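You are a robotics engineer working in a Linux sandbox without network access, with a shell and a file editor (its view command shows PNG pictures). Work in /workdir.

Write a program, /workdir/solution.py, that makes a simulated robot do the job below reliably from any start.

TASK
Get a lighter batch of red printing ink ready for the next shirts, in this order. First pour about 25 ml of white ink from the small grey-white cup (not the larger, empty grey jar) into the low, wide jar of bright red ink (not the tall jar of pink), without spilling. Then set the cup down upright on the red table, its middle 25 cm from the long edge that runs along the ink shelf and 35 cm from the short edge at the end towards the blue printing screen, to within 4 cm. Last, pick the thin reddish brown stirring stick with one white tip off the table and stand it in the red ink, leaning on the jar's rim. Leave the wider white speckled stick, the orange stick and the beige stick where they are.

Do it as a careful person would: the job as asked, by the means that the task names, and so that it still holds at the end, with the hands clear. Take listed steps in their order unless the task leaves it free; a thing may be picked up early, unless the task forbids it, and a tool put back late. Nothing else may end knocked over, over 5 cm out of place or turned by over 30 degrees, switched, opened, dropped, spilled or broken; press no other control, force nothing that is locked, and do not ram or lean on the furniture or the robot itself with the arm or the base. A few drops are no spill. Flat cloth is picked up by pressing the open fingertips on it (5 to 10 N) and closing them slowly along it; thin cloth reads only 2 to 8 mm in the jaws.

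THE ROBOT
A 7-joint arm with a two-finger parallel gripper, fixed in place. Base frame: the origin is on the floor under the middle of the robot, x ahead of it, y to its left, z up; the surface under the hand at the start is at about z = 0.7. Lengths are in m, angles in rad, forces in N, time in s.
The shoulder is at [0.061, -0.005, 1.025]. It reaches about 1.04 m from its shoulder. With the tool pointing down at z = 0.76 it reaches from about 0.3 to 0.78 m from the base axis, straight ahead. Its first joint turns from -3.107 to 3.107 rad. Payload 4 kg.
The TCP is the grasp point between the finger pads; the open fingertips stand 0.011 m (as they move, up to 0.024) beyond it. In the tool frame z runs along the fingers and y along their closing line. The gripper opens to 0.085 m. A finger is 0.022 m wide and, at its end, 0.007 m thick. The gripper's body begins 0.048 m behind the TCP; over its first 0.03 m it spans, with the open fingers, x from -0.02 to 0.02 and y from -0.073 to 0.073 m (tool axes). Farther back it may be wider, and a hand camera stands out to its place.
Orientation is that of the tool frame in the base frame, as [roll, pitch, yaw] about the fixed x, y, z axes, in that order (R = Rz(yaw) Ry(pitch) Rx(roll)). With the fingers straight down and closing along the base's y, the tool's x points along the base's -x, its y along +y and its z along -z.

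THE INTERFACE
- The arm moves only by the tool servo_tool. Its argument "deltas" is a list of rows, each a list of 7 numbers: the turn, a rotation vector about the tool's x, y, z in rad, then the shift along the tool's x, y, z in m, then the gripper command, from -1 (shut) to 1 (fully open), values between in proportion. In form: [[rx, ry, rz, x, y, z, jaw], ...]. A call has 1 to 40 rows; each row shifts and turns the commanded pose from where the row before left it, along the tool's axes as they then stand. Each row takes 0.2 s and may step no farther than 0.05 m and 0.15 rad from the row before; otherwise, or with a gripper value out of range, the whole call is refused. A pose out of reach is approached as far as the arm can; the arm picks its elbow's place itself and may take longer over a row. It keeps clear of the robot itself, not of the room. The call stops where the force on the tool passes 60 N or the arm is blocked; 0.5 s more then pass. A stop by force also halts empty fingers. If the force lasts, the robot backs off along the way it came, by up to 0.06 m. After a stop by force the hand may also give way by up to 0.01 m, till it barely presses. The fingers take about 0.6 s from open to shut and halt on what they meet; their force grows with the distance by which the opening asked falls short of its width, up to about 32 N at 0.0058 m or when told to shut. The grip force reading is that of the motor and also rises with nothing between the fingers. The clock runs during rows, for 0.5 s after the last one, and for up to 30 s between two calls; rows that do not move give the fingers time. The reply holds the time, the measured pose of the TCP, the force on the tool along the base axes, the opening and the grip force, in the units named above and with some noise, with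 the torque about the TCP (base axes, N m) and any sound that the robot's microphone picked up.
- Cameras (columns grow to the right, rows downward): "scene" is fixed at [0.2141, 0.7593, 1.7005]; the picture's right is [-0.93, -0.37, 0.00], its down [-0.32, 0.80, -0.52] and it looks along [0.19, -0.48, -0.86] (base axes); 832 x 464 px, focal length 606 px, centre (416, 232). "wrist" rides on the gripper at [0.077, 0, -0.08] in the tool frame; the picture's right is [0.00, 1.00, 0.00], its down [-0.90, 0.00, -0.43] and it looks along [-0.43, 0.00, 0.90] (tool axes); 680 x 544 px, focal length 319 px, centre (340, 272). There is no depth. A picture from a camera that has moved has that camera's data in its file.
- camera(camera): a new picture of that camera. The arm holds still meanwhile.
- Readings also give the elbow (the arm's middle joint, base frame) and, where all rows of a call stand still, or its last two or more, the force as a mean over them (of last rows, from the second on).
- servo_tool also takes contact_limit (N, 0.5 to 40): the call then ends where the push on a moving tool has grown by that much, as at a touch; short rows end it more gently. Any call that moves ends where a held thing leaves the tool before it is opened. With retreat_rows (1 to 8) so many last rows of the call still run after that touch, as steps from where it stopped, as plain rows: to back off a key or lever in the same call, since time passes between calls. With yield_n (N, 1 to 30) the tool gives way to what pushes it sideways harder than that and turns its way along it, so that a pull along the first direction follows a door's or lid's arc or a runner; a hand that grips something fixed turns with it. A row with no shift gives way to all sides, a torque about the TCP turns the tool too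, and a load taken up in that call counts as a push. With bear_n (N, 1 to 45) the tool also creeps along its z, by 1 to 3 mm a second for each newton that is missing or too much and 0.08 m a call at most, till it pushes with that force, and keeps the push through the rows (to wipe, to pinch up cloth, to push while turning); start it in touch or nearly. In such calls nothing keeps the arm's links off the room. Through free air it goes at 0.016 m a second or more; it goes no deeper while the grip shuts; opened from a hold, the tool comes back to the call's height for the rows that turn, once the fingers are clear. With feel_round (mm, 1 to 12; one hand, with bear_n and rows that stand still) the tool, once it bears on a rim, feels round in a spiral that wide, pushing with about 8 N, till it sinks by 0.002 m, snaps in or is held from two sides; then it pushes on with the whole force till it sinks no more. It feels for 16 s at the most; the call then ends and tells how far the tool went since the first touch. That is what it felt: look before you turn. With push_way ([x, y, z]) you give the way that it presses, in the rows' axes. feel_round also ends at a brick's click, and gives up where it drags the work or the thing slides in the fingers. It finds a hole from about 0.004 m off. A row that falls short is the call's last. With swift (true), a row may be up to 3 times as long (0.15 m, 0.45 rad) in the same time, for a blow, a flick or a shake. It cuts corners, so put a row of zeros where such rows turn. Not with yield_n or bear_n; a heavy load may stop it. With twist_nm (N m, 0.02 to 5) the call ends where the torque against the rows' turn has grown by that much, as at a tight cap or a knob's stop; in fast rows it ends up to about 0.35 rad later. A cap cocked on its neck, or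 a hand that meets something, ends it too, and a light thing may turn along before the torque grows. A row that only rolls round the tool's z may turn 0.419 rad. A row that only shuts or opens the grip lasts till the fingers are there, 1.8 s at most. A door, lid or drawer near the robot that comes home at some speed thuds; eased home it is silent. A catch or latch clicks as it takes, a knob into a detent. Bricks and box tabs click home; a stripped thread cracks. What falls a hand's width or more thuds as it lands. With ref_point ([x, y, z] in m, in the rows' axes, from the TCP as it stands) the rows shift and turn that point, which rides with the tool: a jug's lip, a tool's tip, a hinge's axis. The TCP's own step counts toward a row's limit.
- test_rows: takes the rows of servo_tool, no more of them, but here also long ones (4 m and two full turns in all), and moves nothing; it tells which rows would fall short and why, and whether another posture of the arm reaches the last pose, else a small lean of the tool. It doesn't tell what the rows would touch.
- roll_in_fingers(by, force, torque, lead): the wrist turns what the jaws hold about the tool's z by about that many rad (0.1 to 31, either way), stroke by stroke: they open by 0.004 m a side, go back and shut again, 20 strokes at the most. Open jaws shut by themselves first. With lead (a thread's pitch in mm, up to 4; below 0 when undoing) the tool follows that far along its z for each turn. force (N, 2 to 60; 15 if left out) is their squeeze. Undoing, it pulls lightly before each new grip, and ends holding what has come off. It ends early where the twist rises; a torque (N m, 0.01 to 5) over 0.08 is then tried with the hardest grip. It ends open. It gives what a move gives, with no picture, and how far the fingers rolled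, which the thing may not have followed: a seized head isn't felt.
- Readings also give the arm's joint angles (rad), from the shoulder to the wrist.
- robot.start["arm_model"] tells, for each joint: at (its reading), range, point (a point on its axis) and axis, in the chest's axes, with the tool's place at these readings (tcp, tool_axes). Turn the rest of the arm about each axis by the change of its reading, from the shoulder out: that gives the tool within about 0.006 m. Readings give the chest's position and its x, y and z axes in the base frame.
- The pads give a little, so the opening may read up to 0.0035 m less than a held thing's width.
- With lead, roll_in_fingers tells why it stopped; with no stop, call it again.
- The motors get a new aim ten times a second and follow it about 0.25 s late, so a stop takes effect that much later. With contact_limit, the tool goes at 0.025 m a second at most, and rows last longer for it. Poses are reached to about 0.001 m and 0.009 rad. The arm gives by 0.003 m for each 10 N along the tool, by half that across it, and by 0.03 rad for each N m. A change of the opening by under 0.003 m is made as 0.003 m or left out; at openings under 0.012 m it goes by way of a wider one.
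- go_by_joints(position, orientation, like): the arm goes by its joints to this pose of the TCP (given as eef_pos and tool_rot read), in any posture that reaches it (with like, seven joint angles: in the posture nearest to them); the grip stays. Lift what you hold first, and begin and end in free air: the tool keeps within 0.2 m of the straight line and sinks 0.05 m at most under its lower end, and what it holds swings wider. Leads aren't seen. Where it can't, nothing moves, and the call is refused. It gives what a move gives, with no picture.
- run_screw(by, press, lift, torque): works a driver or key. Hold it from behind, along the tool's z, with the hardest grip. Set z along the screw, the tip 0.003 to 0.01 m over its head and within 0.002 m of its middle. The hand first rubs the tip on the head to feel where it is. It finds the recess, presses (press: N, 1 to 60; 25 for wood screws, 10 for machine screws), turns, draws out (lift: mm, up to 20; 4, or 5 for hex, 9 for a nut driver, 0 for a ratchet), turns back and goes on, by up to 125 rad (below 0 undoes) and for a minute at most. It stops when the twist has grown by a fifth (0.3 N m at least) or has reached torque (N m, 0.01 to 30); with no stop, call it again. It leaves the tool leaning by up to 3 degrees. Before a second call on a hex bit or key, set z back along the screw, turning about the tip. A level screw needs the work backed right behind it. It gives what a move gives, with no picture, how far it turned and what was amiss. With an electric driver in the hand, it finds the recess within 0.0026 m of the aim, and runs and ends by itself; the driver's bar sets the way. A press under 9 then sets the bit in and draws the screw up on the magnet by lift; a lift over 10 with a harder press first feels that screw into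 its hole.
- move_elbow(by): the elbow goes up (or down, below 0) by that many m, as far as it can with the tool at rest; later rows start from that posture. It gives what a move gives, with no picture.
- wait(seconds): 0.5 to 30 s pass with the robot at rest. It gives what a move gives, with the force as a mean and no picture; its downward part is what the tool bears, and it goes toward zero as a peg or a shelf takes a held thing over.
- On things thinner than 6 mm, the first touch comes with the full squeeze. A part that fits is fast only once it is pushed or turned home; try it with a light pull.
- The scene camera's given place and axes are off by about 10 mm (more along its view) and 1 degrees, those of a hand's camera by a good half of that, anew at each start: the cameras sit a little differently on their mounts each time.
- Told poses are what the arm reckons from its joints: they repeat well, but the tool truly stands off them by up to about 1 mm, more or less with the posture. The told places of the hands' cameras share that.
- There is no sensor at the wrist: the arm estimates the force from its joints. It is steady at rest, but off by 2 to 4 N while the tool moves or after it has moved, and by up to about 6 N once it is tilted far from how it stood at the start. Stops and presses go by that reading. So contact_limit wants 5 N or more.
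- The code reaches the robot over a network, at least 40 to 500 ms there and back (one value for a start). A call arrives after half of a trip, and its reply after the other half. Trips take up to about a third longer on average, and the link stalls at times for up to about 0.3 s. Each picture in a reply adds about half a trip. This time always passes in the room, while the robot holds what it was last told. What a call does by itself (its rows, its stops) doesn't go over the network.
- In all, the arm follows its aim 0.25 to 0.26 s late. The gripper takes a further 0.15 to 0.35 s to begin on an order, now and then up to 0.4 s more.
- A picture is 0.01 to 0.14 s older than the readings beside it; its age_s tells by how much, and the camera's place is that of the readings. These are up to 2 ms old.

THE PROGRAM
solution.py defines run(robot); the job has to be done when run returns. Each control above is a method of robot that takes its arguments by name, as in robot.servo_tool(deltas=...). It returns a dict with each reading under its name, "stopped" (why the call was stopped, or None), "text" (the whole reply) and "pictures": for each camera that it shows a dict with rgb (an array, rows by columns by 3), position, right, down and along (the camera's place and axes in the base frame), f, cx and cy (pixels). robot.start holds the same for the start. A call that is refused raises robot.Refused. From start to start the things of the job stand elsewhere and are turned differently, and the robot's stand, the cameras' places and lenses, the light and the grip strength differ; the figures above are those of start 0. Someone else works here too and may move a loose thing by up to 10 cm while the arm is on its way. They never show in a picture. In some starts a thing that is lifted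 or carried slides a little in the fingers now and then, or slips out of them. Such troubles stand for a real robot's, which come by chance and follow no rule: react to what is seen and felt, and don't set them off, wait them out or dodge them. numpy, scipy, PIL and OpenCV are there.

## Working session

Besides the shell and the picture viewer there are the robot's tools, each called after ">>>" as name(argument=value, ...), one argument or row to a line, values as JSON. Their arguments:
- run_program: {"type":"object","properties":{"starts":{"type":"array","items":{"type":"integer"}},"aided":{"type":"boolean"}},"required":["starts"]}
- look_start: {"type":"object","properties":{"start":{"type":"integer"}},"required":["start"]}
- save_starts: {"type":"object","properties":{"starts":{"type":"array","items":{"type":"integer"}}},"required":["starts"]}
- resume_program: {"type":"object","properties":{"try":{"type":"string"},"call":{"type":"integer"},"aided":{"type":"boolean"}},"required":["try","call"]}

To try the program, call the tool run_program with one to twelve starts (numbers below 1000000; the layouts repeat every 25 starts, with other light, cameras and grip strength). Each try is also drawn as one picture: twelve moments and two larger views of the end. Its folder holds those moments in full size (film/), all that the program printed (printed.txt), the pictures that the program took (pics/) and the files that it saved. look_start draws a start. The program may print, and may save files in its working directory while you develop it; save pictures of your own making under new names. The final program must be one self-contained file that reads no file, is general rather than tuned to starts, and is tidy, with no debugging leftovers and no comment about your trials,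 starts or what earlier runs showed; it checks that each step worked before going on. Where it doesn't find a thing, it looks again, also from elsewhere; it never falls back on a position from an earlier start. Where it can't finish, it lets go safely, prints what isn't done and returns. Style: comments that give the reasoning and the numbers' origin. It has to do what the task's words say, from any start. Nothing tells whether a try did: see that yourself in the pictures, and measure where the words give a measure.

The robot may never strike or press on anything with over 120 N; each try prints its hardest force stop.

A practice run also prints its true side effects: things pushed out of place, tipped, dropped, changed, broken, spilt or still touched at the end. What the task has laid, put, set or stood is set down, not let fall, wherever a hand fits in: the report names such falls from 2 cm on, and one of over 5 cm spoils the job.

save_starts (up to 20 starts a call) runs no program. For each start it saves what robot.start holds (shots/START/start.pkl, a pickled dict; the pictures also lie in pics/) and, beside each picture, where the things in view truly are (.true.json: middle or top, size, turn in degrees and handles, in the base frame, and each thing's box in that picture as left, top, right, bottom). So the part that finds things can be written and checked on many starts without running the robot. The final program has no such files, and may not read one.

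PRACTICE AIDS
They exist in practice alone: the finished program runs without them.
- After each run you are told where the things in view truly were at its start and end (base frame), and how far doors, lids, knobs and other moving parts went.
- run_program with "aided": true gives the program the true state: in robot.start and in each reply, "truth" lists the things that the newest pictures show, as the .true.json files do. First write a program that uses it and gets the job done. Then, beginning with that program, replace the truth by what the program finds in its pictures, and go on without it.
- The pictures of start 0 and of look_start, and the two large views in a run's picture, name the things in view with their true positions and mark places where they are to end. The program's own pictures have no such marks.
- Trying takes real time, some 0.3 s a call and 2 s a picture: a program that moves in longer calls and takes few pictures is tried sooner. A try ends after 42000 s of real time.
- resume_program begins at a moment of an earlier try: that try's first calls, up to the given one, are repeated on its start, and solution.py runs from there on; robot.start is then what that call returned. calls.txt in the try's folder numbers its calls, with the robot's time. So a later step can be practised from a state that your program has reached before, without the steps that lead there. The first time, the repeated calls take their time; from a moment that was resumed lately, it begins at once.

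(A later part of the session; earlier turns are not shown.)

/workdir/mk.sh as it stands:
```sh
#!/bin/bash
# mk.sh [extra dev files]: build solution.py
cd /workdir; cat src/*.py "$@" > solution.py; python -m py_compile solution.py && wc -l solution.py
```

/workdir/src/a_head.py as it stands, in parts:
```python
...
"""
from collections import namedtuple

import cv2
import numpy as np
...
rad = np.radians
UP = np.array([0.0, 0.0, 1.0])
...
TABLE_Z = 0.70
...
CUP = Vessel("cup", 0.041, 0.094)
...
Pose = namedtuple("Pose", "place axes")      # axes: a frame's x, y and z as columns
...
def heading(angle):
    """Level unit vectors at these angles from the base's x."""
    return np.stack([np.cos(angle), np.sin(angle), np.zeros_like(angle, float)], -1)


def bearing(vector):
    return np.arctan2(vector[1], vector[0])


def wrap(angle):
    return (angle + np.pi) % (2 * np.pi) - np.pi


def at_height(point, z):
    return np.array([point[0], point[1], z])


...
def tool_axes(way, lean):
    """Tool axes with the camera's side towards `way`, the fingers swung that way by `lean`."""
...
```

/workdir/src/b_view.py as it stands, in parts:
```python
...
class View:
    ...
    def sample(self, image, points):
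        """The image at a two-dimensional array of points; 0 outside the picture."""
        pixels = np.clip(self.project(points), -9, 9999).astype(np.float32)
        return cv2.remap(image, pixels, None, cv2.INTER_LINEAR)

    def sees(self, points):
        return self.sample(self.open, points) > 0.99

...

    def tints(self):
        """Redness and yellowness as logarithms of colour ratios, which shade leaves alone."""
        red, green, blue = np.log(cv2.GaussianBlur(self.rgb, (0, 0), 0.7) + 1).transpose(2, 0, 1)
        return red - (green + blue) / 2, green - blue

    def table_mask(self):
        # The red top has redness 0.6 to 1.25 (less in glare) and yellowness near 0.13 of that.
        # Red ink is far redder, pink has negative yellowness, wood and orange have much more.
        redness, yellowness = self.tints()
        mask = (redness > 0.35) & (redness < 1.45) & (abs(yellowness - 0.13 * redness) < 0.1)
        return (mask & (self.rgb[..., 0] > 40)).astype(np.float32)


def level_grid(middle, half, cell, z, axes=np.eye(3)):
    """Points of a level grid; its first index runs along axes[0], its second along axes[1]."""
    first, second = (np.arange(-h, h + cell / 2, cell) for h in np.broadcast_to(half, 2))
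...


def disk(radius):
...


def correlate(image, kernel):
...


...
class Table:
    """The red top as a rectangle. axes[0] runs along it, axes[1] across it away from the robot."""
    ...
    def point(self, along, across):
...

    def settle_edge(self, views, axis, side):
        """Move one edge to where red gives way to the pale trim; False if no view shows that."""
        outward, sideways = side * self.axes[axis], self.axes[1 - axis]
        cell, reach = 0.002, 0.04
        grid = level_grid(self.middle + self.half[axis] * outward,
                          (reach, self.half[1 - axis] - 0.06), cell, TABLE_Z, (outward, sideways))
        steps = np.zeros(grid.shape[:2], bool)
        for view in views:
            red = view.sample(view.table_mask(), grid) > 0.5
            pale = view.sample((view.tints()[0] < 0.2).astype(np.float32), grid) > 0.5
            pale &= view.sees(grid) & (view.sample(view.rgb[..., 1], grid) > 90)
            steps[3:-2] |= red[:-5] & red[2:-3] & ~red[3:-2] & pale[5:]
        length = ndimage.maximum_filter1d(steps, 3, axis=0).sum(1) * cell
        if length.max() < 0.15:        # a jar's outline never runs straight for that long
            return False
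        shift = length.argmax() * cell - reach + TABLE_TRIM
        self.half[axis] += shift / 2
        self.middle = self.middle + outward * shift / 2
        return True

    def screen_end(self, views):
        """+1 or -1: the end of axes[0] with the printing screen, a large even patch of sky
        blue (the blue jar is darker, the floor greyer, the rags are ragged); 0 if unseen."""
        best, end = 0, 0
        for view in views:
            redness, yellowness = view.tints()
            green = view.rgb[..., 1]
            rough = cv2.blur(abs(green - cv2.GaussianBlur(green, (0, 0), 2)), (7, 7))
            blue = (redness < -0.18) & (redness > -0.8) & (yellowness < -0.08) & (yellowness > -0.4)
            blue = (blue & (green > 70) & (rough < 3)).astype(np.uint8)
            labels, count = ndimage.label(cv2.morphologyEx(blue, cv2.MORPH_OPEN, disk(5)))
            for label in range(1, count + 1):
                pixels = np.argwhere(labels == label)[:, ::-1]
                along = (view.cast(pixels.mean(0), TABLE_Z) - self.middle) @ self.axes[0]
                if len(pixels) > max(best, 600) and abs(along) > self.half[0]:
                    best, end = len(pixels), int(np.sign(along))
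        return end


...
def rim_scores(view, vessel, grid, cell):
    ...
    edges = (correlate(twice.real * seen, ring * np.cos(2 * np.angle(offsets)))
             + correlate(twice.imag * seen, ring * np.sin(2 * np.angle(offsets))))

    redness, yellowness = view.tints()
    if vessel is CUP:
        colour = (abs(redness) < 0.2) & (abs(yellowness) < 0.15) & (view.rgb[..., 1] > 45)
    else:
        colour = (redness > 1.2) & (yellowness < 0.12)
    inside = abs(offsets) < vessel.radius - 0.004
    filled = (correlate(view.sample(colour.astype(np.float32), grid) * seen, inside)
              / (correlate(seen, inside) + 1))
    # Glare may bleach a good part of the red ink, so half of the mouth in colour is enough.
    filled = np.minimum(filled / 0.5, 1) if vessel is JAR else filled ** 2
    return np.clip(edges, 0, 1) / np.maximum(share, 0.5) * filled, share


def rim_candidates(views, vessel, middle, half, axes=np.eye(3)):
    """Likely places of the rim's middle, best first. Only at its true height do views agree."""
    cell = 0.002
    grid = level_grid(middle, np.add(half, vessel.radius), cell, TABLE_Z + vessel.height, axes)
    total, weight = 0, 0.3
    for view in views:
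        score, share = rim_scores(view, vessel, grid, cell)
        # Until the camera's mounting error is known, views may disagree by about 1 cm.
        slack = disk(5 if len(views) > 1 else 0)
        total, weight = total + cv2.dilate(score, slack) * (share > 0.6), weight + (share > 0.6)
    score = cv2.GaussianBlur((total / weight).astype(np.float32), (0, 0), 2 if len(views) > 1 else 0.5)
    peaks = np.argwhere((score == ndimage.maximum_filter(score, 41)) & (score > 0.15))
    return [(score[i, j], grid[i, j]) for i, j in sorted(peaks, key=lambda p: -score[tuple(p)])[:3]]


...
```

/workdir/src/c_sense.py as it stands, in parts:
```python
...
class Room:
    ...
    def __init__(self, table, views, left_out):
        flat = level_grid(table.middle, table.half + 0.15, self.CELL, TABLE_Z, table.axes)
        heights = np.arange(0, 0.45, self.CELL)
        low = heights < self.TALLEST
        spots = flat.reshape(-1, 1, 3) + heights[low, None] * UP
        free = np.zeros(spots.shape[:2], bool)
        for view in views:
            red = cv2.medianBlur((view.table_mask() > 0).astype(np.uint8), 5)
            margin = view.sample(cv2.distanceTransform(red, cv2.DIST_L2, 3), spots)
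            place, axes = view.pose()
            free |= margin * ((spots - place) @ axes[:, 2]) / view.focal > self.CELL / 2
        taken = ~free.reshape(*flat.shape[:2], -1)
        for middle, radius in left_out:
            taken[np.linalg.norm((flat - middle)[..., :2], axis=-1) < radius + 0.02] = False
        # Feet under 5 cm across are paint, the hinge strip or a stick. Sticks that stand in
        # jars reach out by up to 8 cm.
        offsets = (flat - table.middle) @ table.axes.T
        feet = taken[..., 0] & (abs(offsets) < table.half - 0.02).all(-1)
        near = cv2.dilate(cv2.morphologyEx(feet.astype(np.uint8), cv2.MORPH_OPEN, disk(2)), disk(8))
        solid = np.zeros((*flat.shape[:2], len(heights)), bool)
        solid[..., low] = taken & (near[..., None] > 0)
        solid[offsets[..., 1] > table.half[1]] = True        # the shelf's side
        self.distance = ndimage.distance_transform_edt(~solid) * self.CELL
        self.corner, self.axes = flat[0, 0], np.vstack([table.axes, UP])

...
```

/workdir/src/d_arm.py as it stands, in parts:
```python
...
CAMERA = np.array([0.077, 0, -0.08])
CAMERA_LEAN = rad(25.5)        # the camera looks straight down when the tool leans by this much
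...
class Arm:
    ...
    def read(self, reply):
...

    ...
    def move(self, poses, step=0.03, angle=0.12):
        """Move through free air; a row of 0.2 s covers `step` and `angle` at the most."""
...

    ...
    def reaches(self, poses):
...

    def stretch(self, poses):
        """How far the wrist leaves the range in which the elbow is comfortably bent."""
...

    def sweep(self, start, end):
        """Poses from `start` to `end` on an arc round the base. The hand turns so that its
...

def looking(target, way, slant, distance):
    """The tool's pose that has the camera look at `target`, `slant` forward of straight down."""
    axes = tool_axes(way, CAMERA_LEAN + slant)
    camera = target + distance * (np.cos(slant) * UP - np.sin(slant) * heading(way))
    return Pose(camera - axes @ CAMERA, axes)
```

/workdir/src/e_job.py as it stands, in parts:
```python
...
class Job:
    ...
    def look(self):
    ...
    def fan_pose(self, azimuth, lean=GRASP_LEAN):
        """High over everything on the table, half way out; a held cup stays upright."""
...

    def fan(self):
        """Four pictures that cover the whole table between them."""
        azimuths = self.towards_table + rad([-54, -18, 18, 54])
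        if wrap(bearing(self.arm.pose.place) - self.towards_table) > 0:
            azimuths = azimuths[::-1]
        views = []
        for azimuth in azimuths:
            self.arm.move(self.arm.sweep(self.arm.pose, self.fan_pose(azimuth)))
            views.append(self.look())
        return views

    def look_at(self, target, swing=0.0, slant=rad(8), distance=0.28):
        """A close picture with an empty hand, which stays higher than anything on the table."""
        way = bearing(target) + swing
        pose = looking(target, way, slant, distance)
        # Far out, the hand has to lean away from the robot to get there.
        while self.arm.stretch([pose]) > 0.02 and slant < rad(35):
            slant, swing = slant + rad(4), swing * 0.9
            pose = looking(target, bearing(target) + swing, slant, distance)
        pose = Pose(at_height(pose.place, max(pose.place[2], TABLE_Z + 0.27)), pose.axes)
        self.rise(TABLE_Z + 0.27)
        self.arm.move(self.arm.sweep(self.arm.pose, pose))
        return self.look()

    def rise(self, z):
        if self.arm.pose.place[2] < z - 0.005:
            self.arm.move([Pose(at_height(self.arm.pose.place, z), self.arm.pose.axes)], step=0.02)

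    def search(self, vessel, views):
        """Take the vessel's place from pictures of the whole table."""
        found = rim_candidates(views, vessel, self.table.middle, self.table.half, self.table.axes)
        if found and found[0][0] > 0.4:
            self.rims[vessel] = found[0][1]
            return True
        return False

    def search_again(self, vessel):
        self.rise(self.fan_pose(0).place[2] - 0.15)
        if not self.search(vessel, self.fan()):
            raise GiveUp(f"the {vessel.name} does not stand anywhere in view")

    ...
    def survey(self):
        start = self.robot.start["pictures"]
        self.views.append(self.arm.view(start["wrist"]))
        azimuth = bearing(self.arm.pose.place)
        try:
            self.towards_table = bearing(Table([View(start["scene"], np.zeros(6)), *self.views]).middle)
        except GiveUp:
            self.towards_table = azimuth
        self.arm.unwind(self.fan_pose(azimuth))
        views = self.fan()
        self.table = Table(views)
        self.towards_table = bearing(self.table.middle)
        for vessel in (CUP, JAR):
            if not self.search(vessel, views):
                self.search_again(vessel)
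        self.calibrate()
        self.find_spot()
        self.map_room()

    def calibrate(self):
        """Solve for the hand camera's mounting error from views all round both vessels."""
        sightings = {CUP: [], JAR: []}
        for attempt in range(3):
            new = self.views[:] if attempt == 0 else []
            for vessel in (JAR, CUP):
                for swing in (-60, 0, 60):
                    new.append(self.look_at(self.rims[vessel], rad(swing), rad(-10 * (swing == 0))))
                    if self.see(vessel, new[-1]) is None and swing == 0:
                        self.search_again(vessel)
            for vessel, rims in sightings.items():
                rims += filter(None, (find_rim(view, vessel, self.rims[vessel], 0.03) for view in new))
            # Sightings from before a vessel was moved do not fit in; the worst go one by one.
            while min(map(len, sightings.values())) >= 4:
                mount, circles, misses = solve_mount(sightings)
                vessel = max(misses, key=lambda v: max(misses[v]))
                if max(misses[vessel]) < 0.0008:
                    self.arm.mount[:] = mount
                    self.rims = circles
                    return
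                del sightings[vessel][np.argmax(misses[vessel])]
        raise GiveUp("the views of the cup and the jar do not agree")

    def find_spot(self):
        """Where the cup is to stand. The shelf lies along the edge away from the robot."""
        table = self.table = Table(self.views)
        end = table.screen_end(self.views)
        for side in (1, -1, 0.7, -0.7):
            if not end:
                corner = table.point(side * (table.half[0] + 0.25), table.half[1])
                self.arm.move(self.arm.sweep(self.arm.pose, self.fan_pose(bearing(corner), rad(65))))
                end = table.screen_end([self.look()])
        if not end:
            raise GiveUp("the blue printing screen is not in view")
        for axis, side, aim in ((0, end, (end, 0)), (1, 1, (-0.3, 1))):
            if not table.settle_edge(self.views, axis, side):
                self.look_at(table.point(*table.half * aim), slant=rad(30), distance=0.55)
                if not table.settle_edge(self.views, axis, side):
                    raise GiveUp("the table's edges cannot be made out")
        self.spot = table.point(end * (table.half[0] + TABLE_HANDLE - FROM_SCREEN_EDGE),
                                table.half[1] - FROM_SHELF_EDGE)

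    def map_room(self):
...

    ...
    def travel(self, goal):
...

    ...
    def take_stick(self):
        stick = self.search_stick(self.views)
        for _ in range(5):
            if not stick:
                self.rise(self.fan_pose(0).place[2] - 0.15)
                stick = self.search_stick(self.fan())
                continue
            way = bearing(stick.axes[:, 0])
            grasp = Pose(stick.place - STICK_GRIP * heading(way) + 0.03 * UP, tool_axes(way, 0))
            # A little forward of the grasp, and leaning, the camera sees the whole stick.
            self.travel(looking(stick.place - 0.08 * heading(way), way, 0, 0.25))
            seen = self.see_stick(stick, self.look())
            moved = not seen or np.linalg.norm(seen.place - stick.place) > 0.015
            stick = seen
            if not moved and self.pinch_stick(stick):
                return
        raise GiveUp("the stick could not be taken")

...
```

View /workdir/v/a.png

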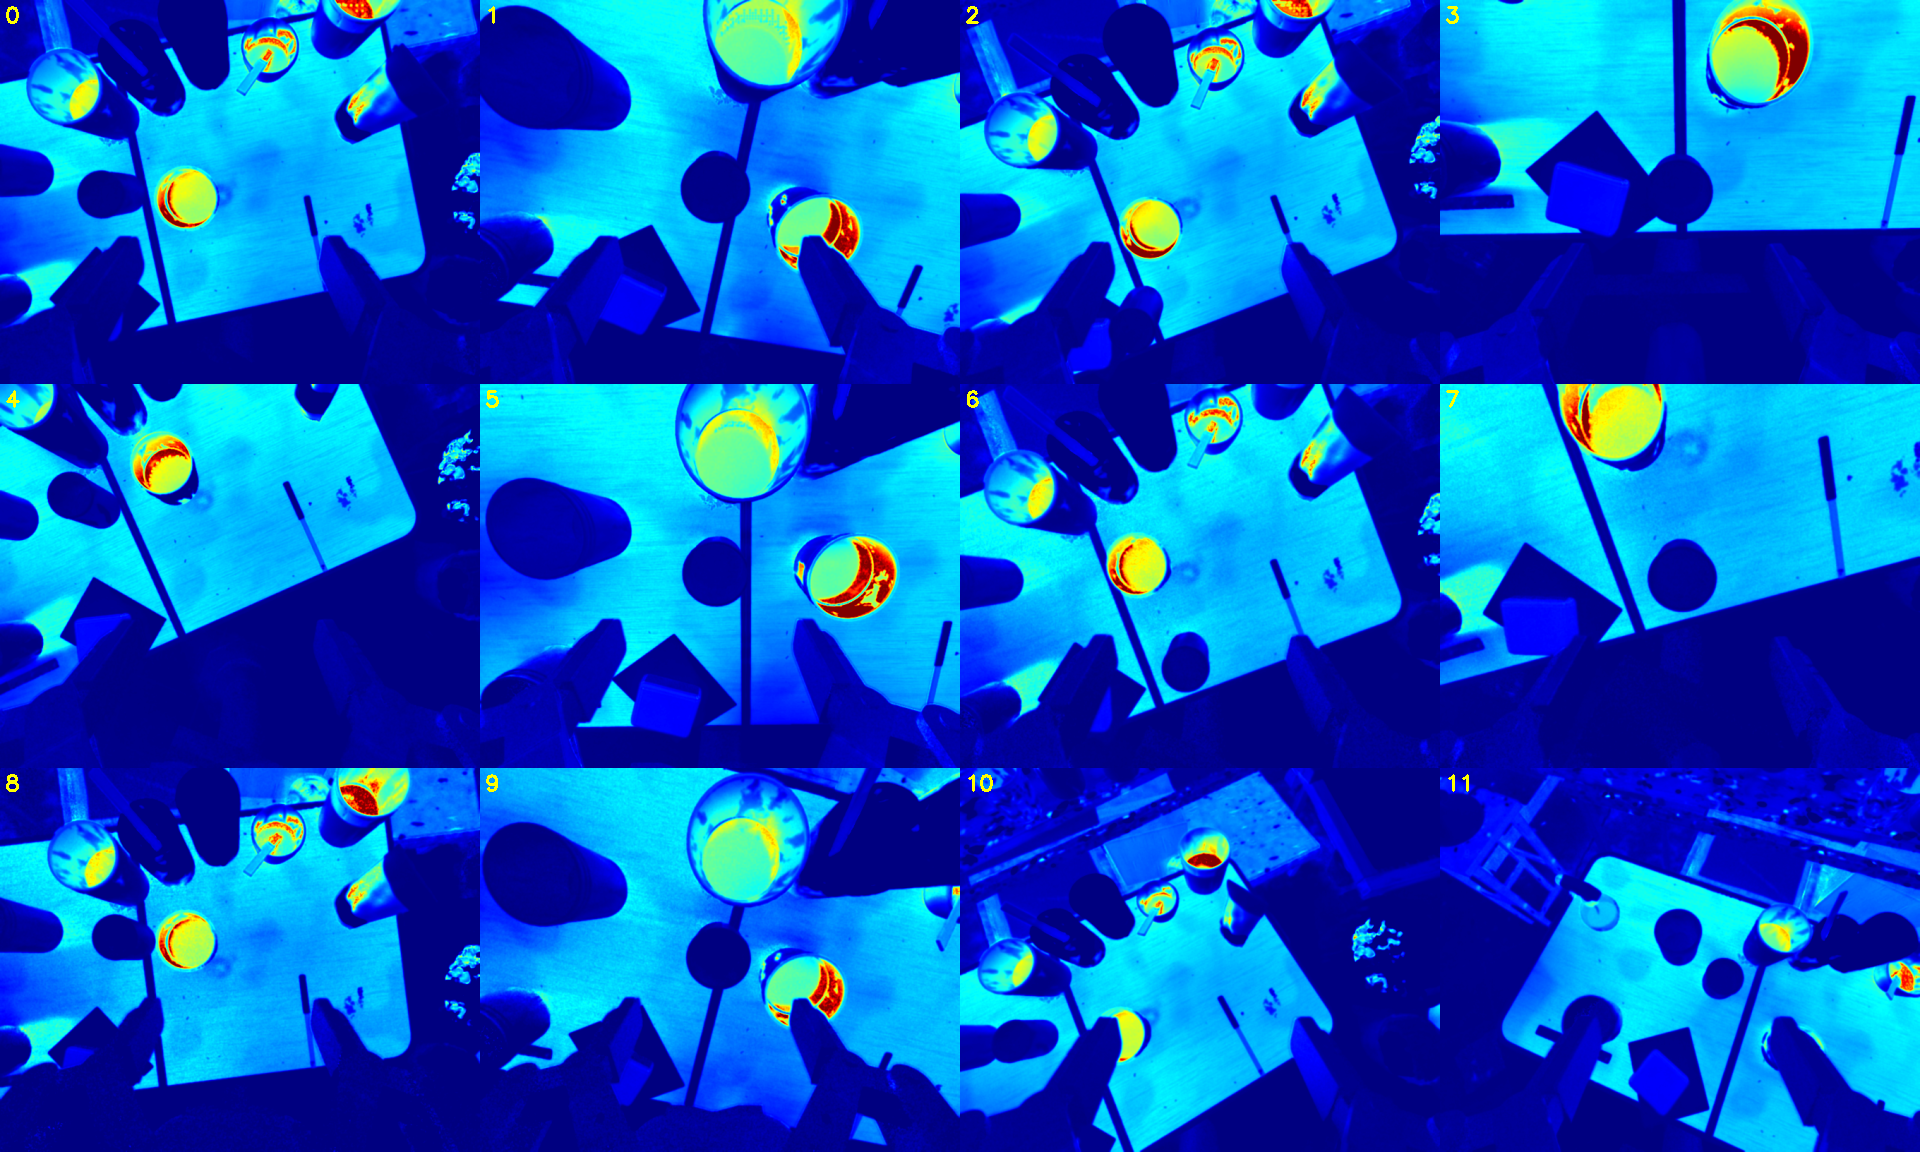

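```bash
cd /workdir && python - <<'E'
def sub(p,a,b,n=1):
    s=open(p).read(); assert s.count(a)>=1,(p,a); open(p,'w').write(s.replace(a,b) if n==0 else s.replace(a,b,n))
def cut(p,a,b,new):
    s=open(p).read(); i=s.index(a); j=s.index(b,i); open(p,'w').write(s[:i]+new+s[j:])
B='src/b_view.py'
cut(B,'    redness, yellowness = view.tints()\n    if vessel is CUP:','\n\ndef rim_candidates','''    inside = abs(offsets) < vessel.radius - 0.004

    def part(colour):
        return (correlate(view.sample(colour.astype(np.float32), grid) * seen, inside)
                / (correlate(seen, inside) + 1))

    redness, yellowness = view.tints
    if vessel is CUP:
        colour = part((abs(redness) < 0.2) & (abs(yellowness) < 0.15) & (view.rgb[..., 1] > 45)) ** 2
    else:
        # Glare and white ink may bleach much of the red ink. The jar's inner wall has a
        # redness over 2.1, which nothing in the pink jar reaches.
        red = yellowness < 0.12
        colour = (np.minimum(part(red & (redness > 1.2)) / 0.35, 1)
                  * np.minimum(0.4 + part(red & (redness > 2.1)) / 0.1, 1))
    return np.clip(edges, 0, 1) / np.maximum(share, 0.5) * colour, share
''')
sub(B,'''    def tints(self):''','''    @cached_property
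    def tints(self):''')
sub(B,'tints()','tints',0)
sub('src/c_sense.py','tints()','tints',0)
sub('src/a_head.py','from collections import namedtuple\n','from collections import namedtuple\nfrom functools import cached_property\n')
cut(B,'        cell, reach = 0.002, 0.04','        length = ndimage','''        cell, reach = 0.002, 0.08
        grid = level_grid(self.middle + self.half[axis] * outward,
                          (reach, self.half[1 - axis] - 0.06), cell, TABLE_Z, (outward, sideways))
        steps = np.zeros(grid.shape[:2], bool)
        for view in views:
            red = view.sample(view.table_mask(), grid) > 0.5
            pale = view.sees(grid) & (view.sample(view.tints[0], grid) < 0.25)
            green = view.sample(view.rgb[..., 1], grid)
            steps[3:-2] |= red[:-5] & red[2:-3] & ~red[3:-2] & pale[5:] & (green[5:] > 1.3 * green[:-5])
''')
sub(B,'''        mask = (redness > 0.35) & (redness < 1.45) & (abs(yellowness - 0.13 * redness) < 0.1)
''','''        excess = yellowness - 0.13 * redness
        mask = (redness > 0.35) & (redness < 1.45) & (excess > -0.1) & (excess < 0.2)
''')
E_='src/e_job.py'
cut(E_,'    def fan(self):','    def rise(self','''    def fan(self):
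        """Five pictures that cover the whole table between them."""
        azimuths = self.towards_table + rad([-54, -27, 0, 27, 54])
        if wrap(bearing(self.arm.pose.place) - self.towards_table) > 0:
            azimuths = azimuths[::-1]
        views = []
        for azimuth in azimuths:
            self.arm.move(self.arm.sweep(self.arm.pose, self.fan_pose(azimuth)))
            views.append(self.look())
        return views

    def look_at(self, target, swing=0.0, beyond=0.0, height=0.38):
        """A close picture with an empty hand, which stays over everything on the table. The
        camera stands `beyond` the target, or as near to that as the arm reaches with ease."""
        outward, way = heading(bearing(target)), bearing(target) + swing
        camera = at_height(target, TABLE_Z + height) + beyond * heading(way)
        for effort in np.arange(0, 1.01, 0.05):
            axes = tool_axes(way - effort * swing / 2, rad(28 + 25 * effort))
            pose = Pose(camera - 0.15 * effort * outward - axes @ CAMERA, axes)
            if self.arm.stretch([pose]) < 0.02:
                break
        self.rise(TABLE_Z + 0.26)
        self.arm.move(self.arm.sweep(self.arm.pose, pose))
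        return self.look()

''')
sub(E_,'new.append(self.look_at(self.rims[vessel], rad(swing), rad(-10 * (swing == 0))))','new.append(self.look_at(self.rims[vessel], rad(swing), beyond=0.07))')
sub(E_,"self.look_at(table.point(*table.half * aim), slant=rad(30), distance=0.55)","self.look_at(table.point(*table.half * aim), beyond=-0.2, height=0.5)")
sub(E_,"        views = self.fan()\n        self.table = Table(views)","        self.fan()\n        self.table = Table(self.views)")
sub(E_,"if not self.search(vessel, views):","if not self.search(vessel, self.views):")
sub(E_,"found[0][0] > 0.4","found[0][0] > 0.3")
sub(E_,"        self.find_spot()\n        self.map_room()","        self.find_spot()\n        self.look_at(self.spot, beyond=0.08)\n        self.map_room()")
sub(E_,"self.travel(looking(stick.place - 0.08 * heading(way), way, 0, 0.25))","axes = tool_axes(way, CAMERA_LEAN)\n            self.travel(Pose(stick.place - 0.08 * heading(way) + 0.25 * UP - axes @ CAMERA, axes))")
s=open('src/d_arm.py').read(); open('src/d_arm.py','w').write(s[:s.index('\n\ndef looking')])
cut('src/c_sense.py','        # Feet under 5 cm','        solid[offsets','''        # What no picture clears is a thing if it stands on the table (jars widen by a cell on
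        # the way up), or if free space was seen over it, as over a stick that leans out of a
        # jar. The rest is only space that no picture had red behind.
        offsets = (flat - table.middle) @ table.axes.T
        taken &= (abs(offsets) < table.half - 0.02).all(-1)[..., None]
        feet = cv2.morphologyEx(taken[..., 0].astype(np.uint8), cv2.MORPH_OPEN, disk(2))
        standing = np.logical_and.accumulate(taken, axis=2) & (feet[..., None] > 0)
        standing = ndimage.binary_dilation(standing, np.ones((3, 3, 1)))
        hanging = np.logical_and.accumulate(taken[..., ::-1], axis=2)[..., ::-1]
        near = cv2.dilate(feet, disk(8))[..., None] > 0
        solid = np.zeros((*flat.shape[:2], len(heights)), bool)
        solid[..., low] = taken & (standing | near & ~hanging)
''')
E
cat > dev/x_survey.py <<'E'

def _do(self):
    self.survey()
Job.do = _do
E
./mk.sh dev/wrap.py dev/x_survey.py
```

```text
1219 solution.py
```

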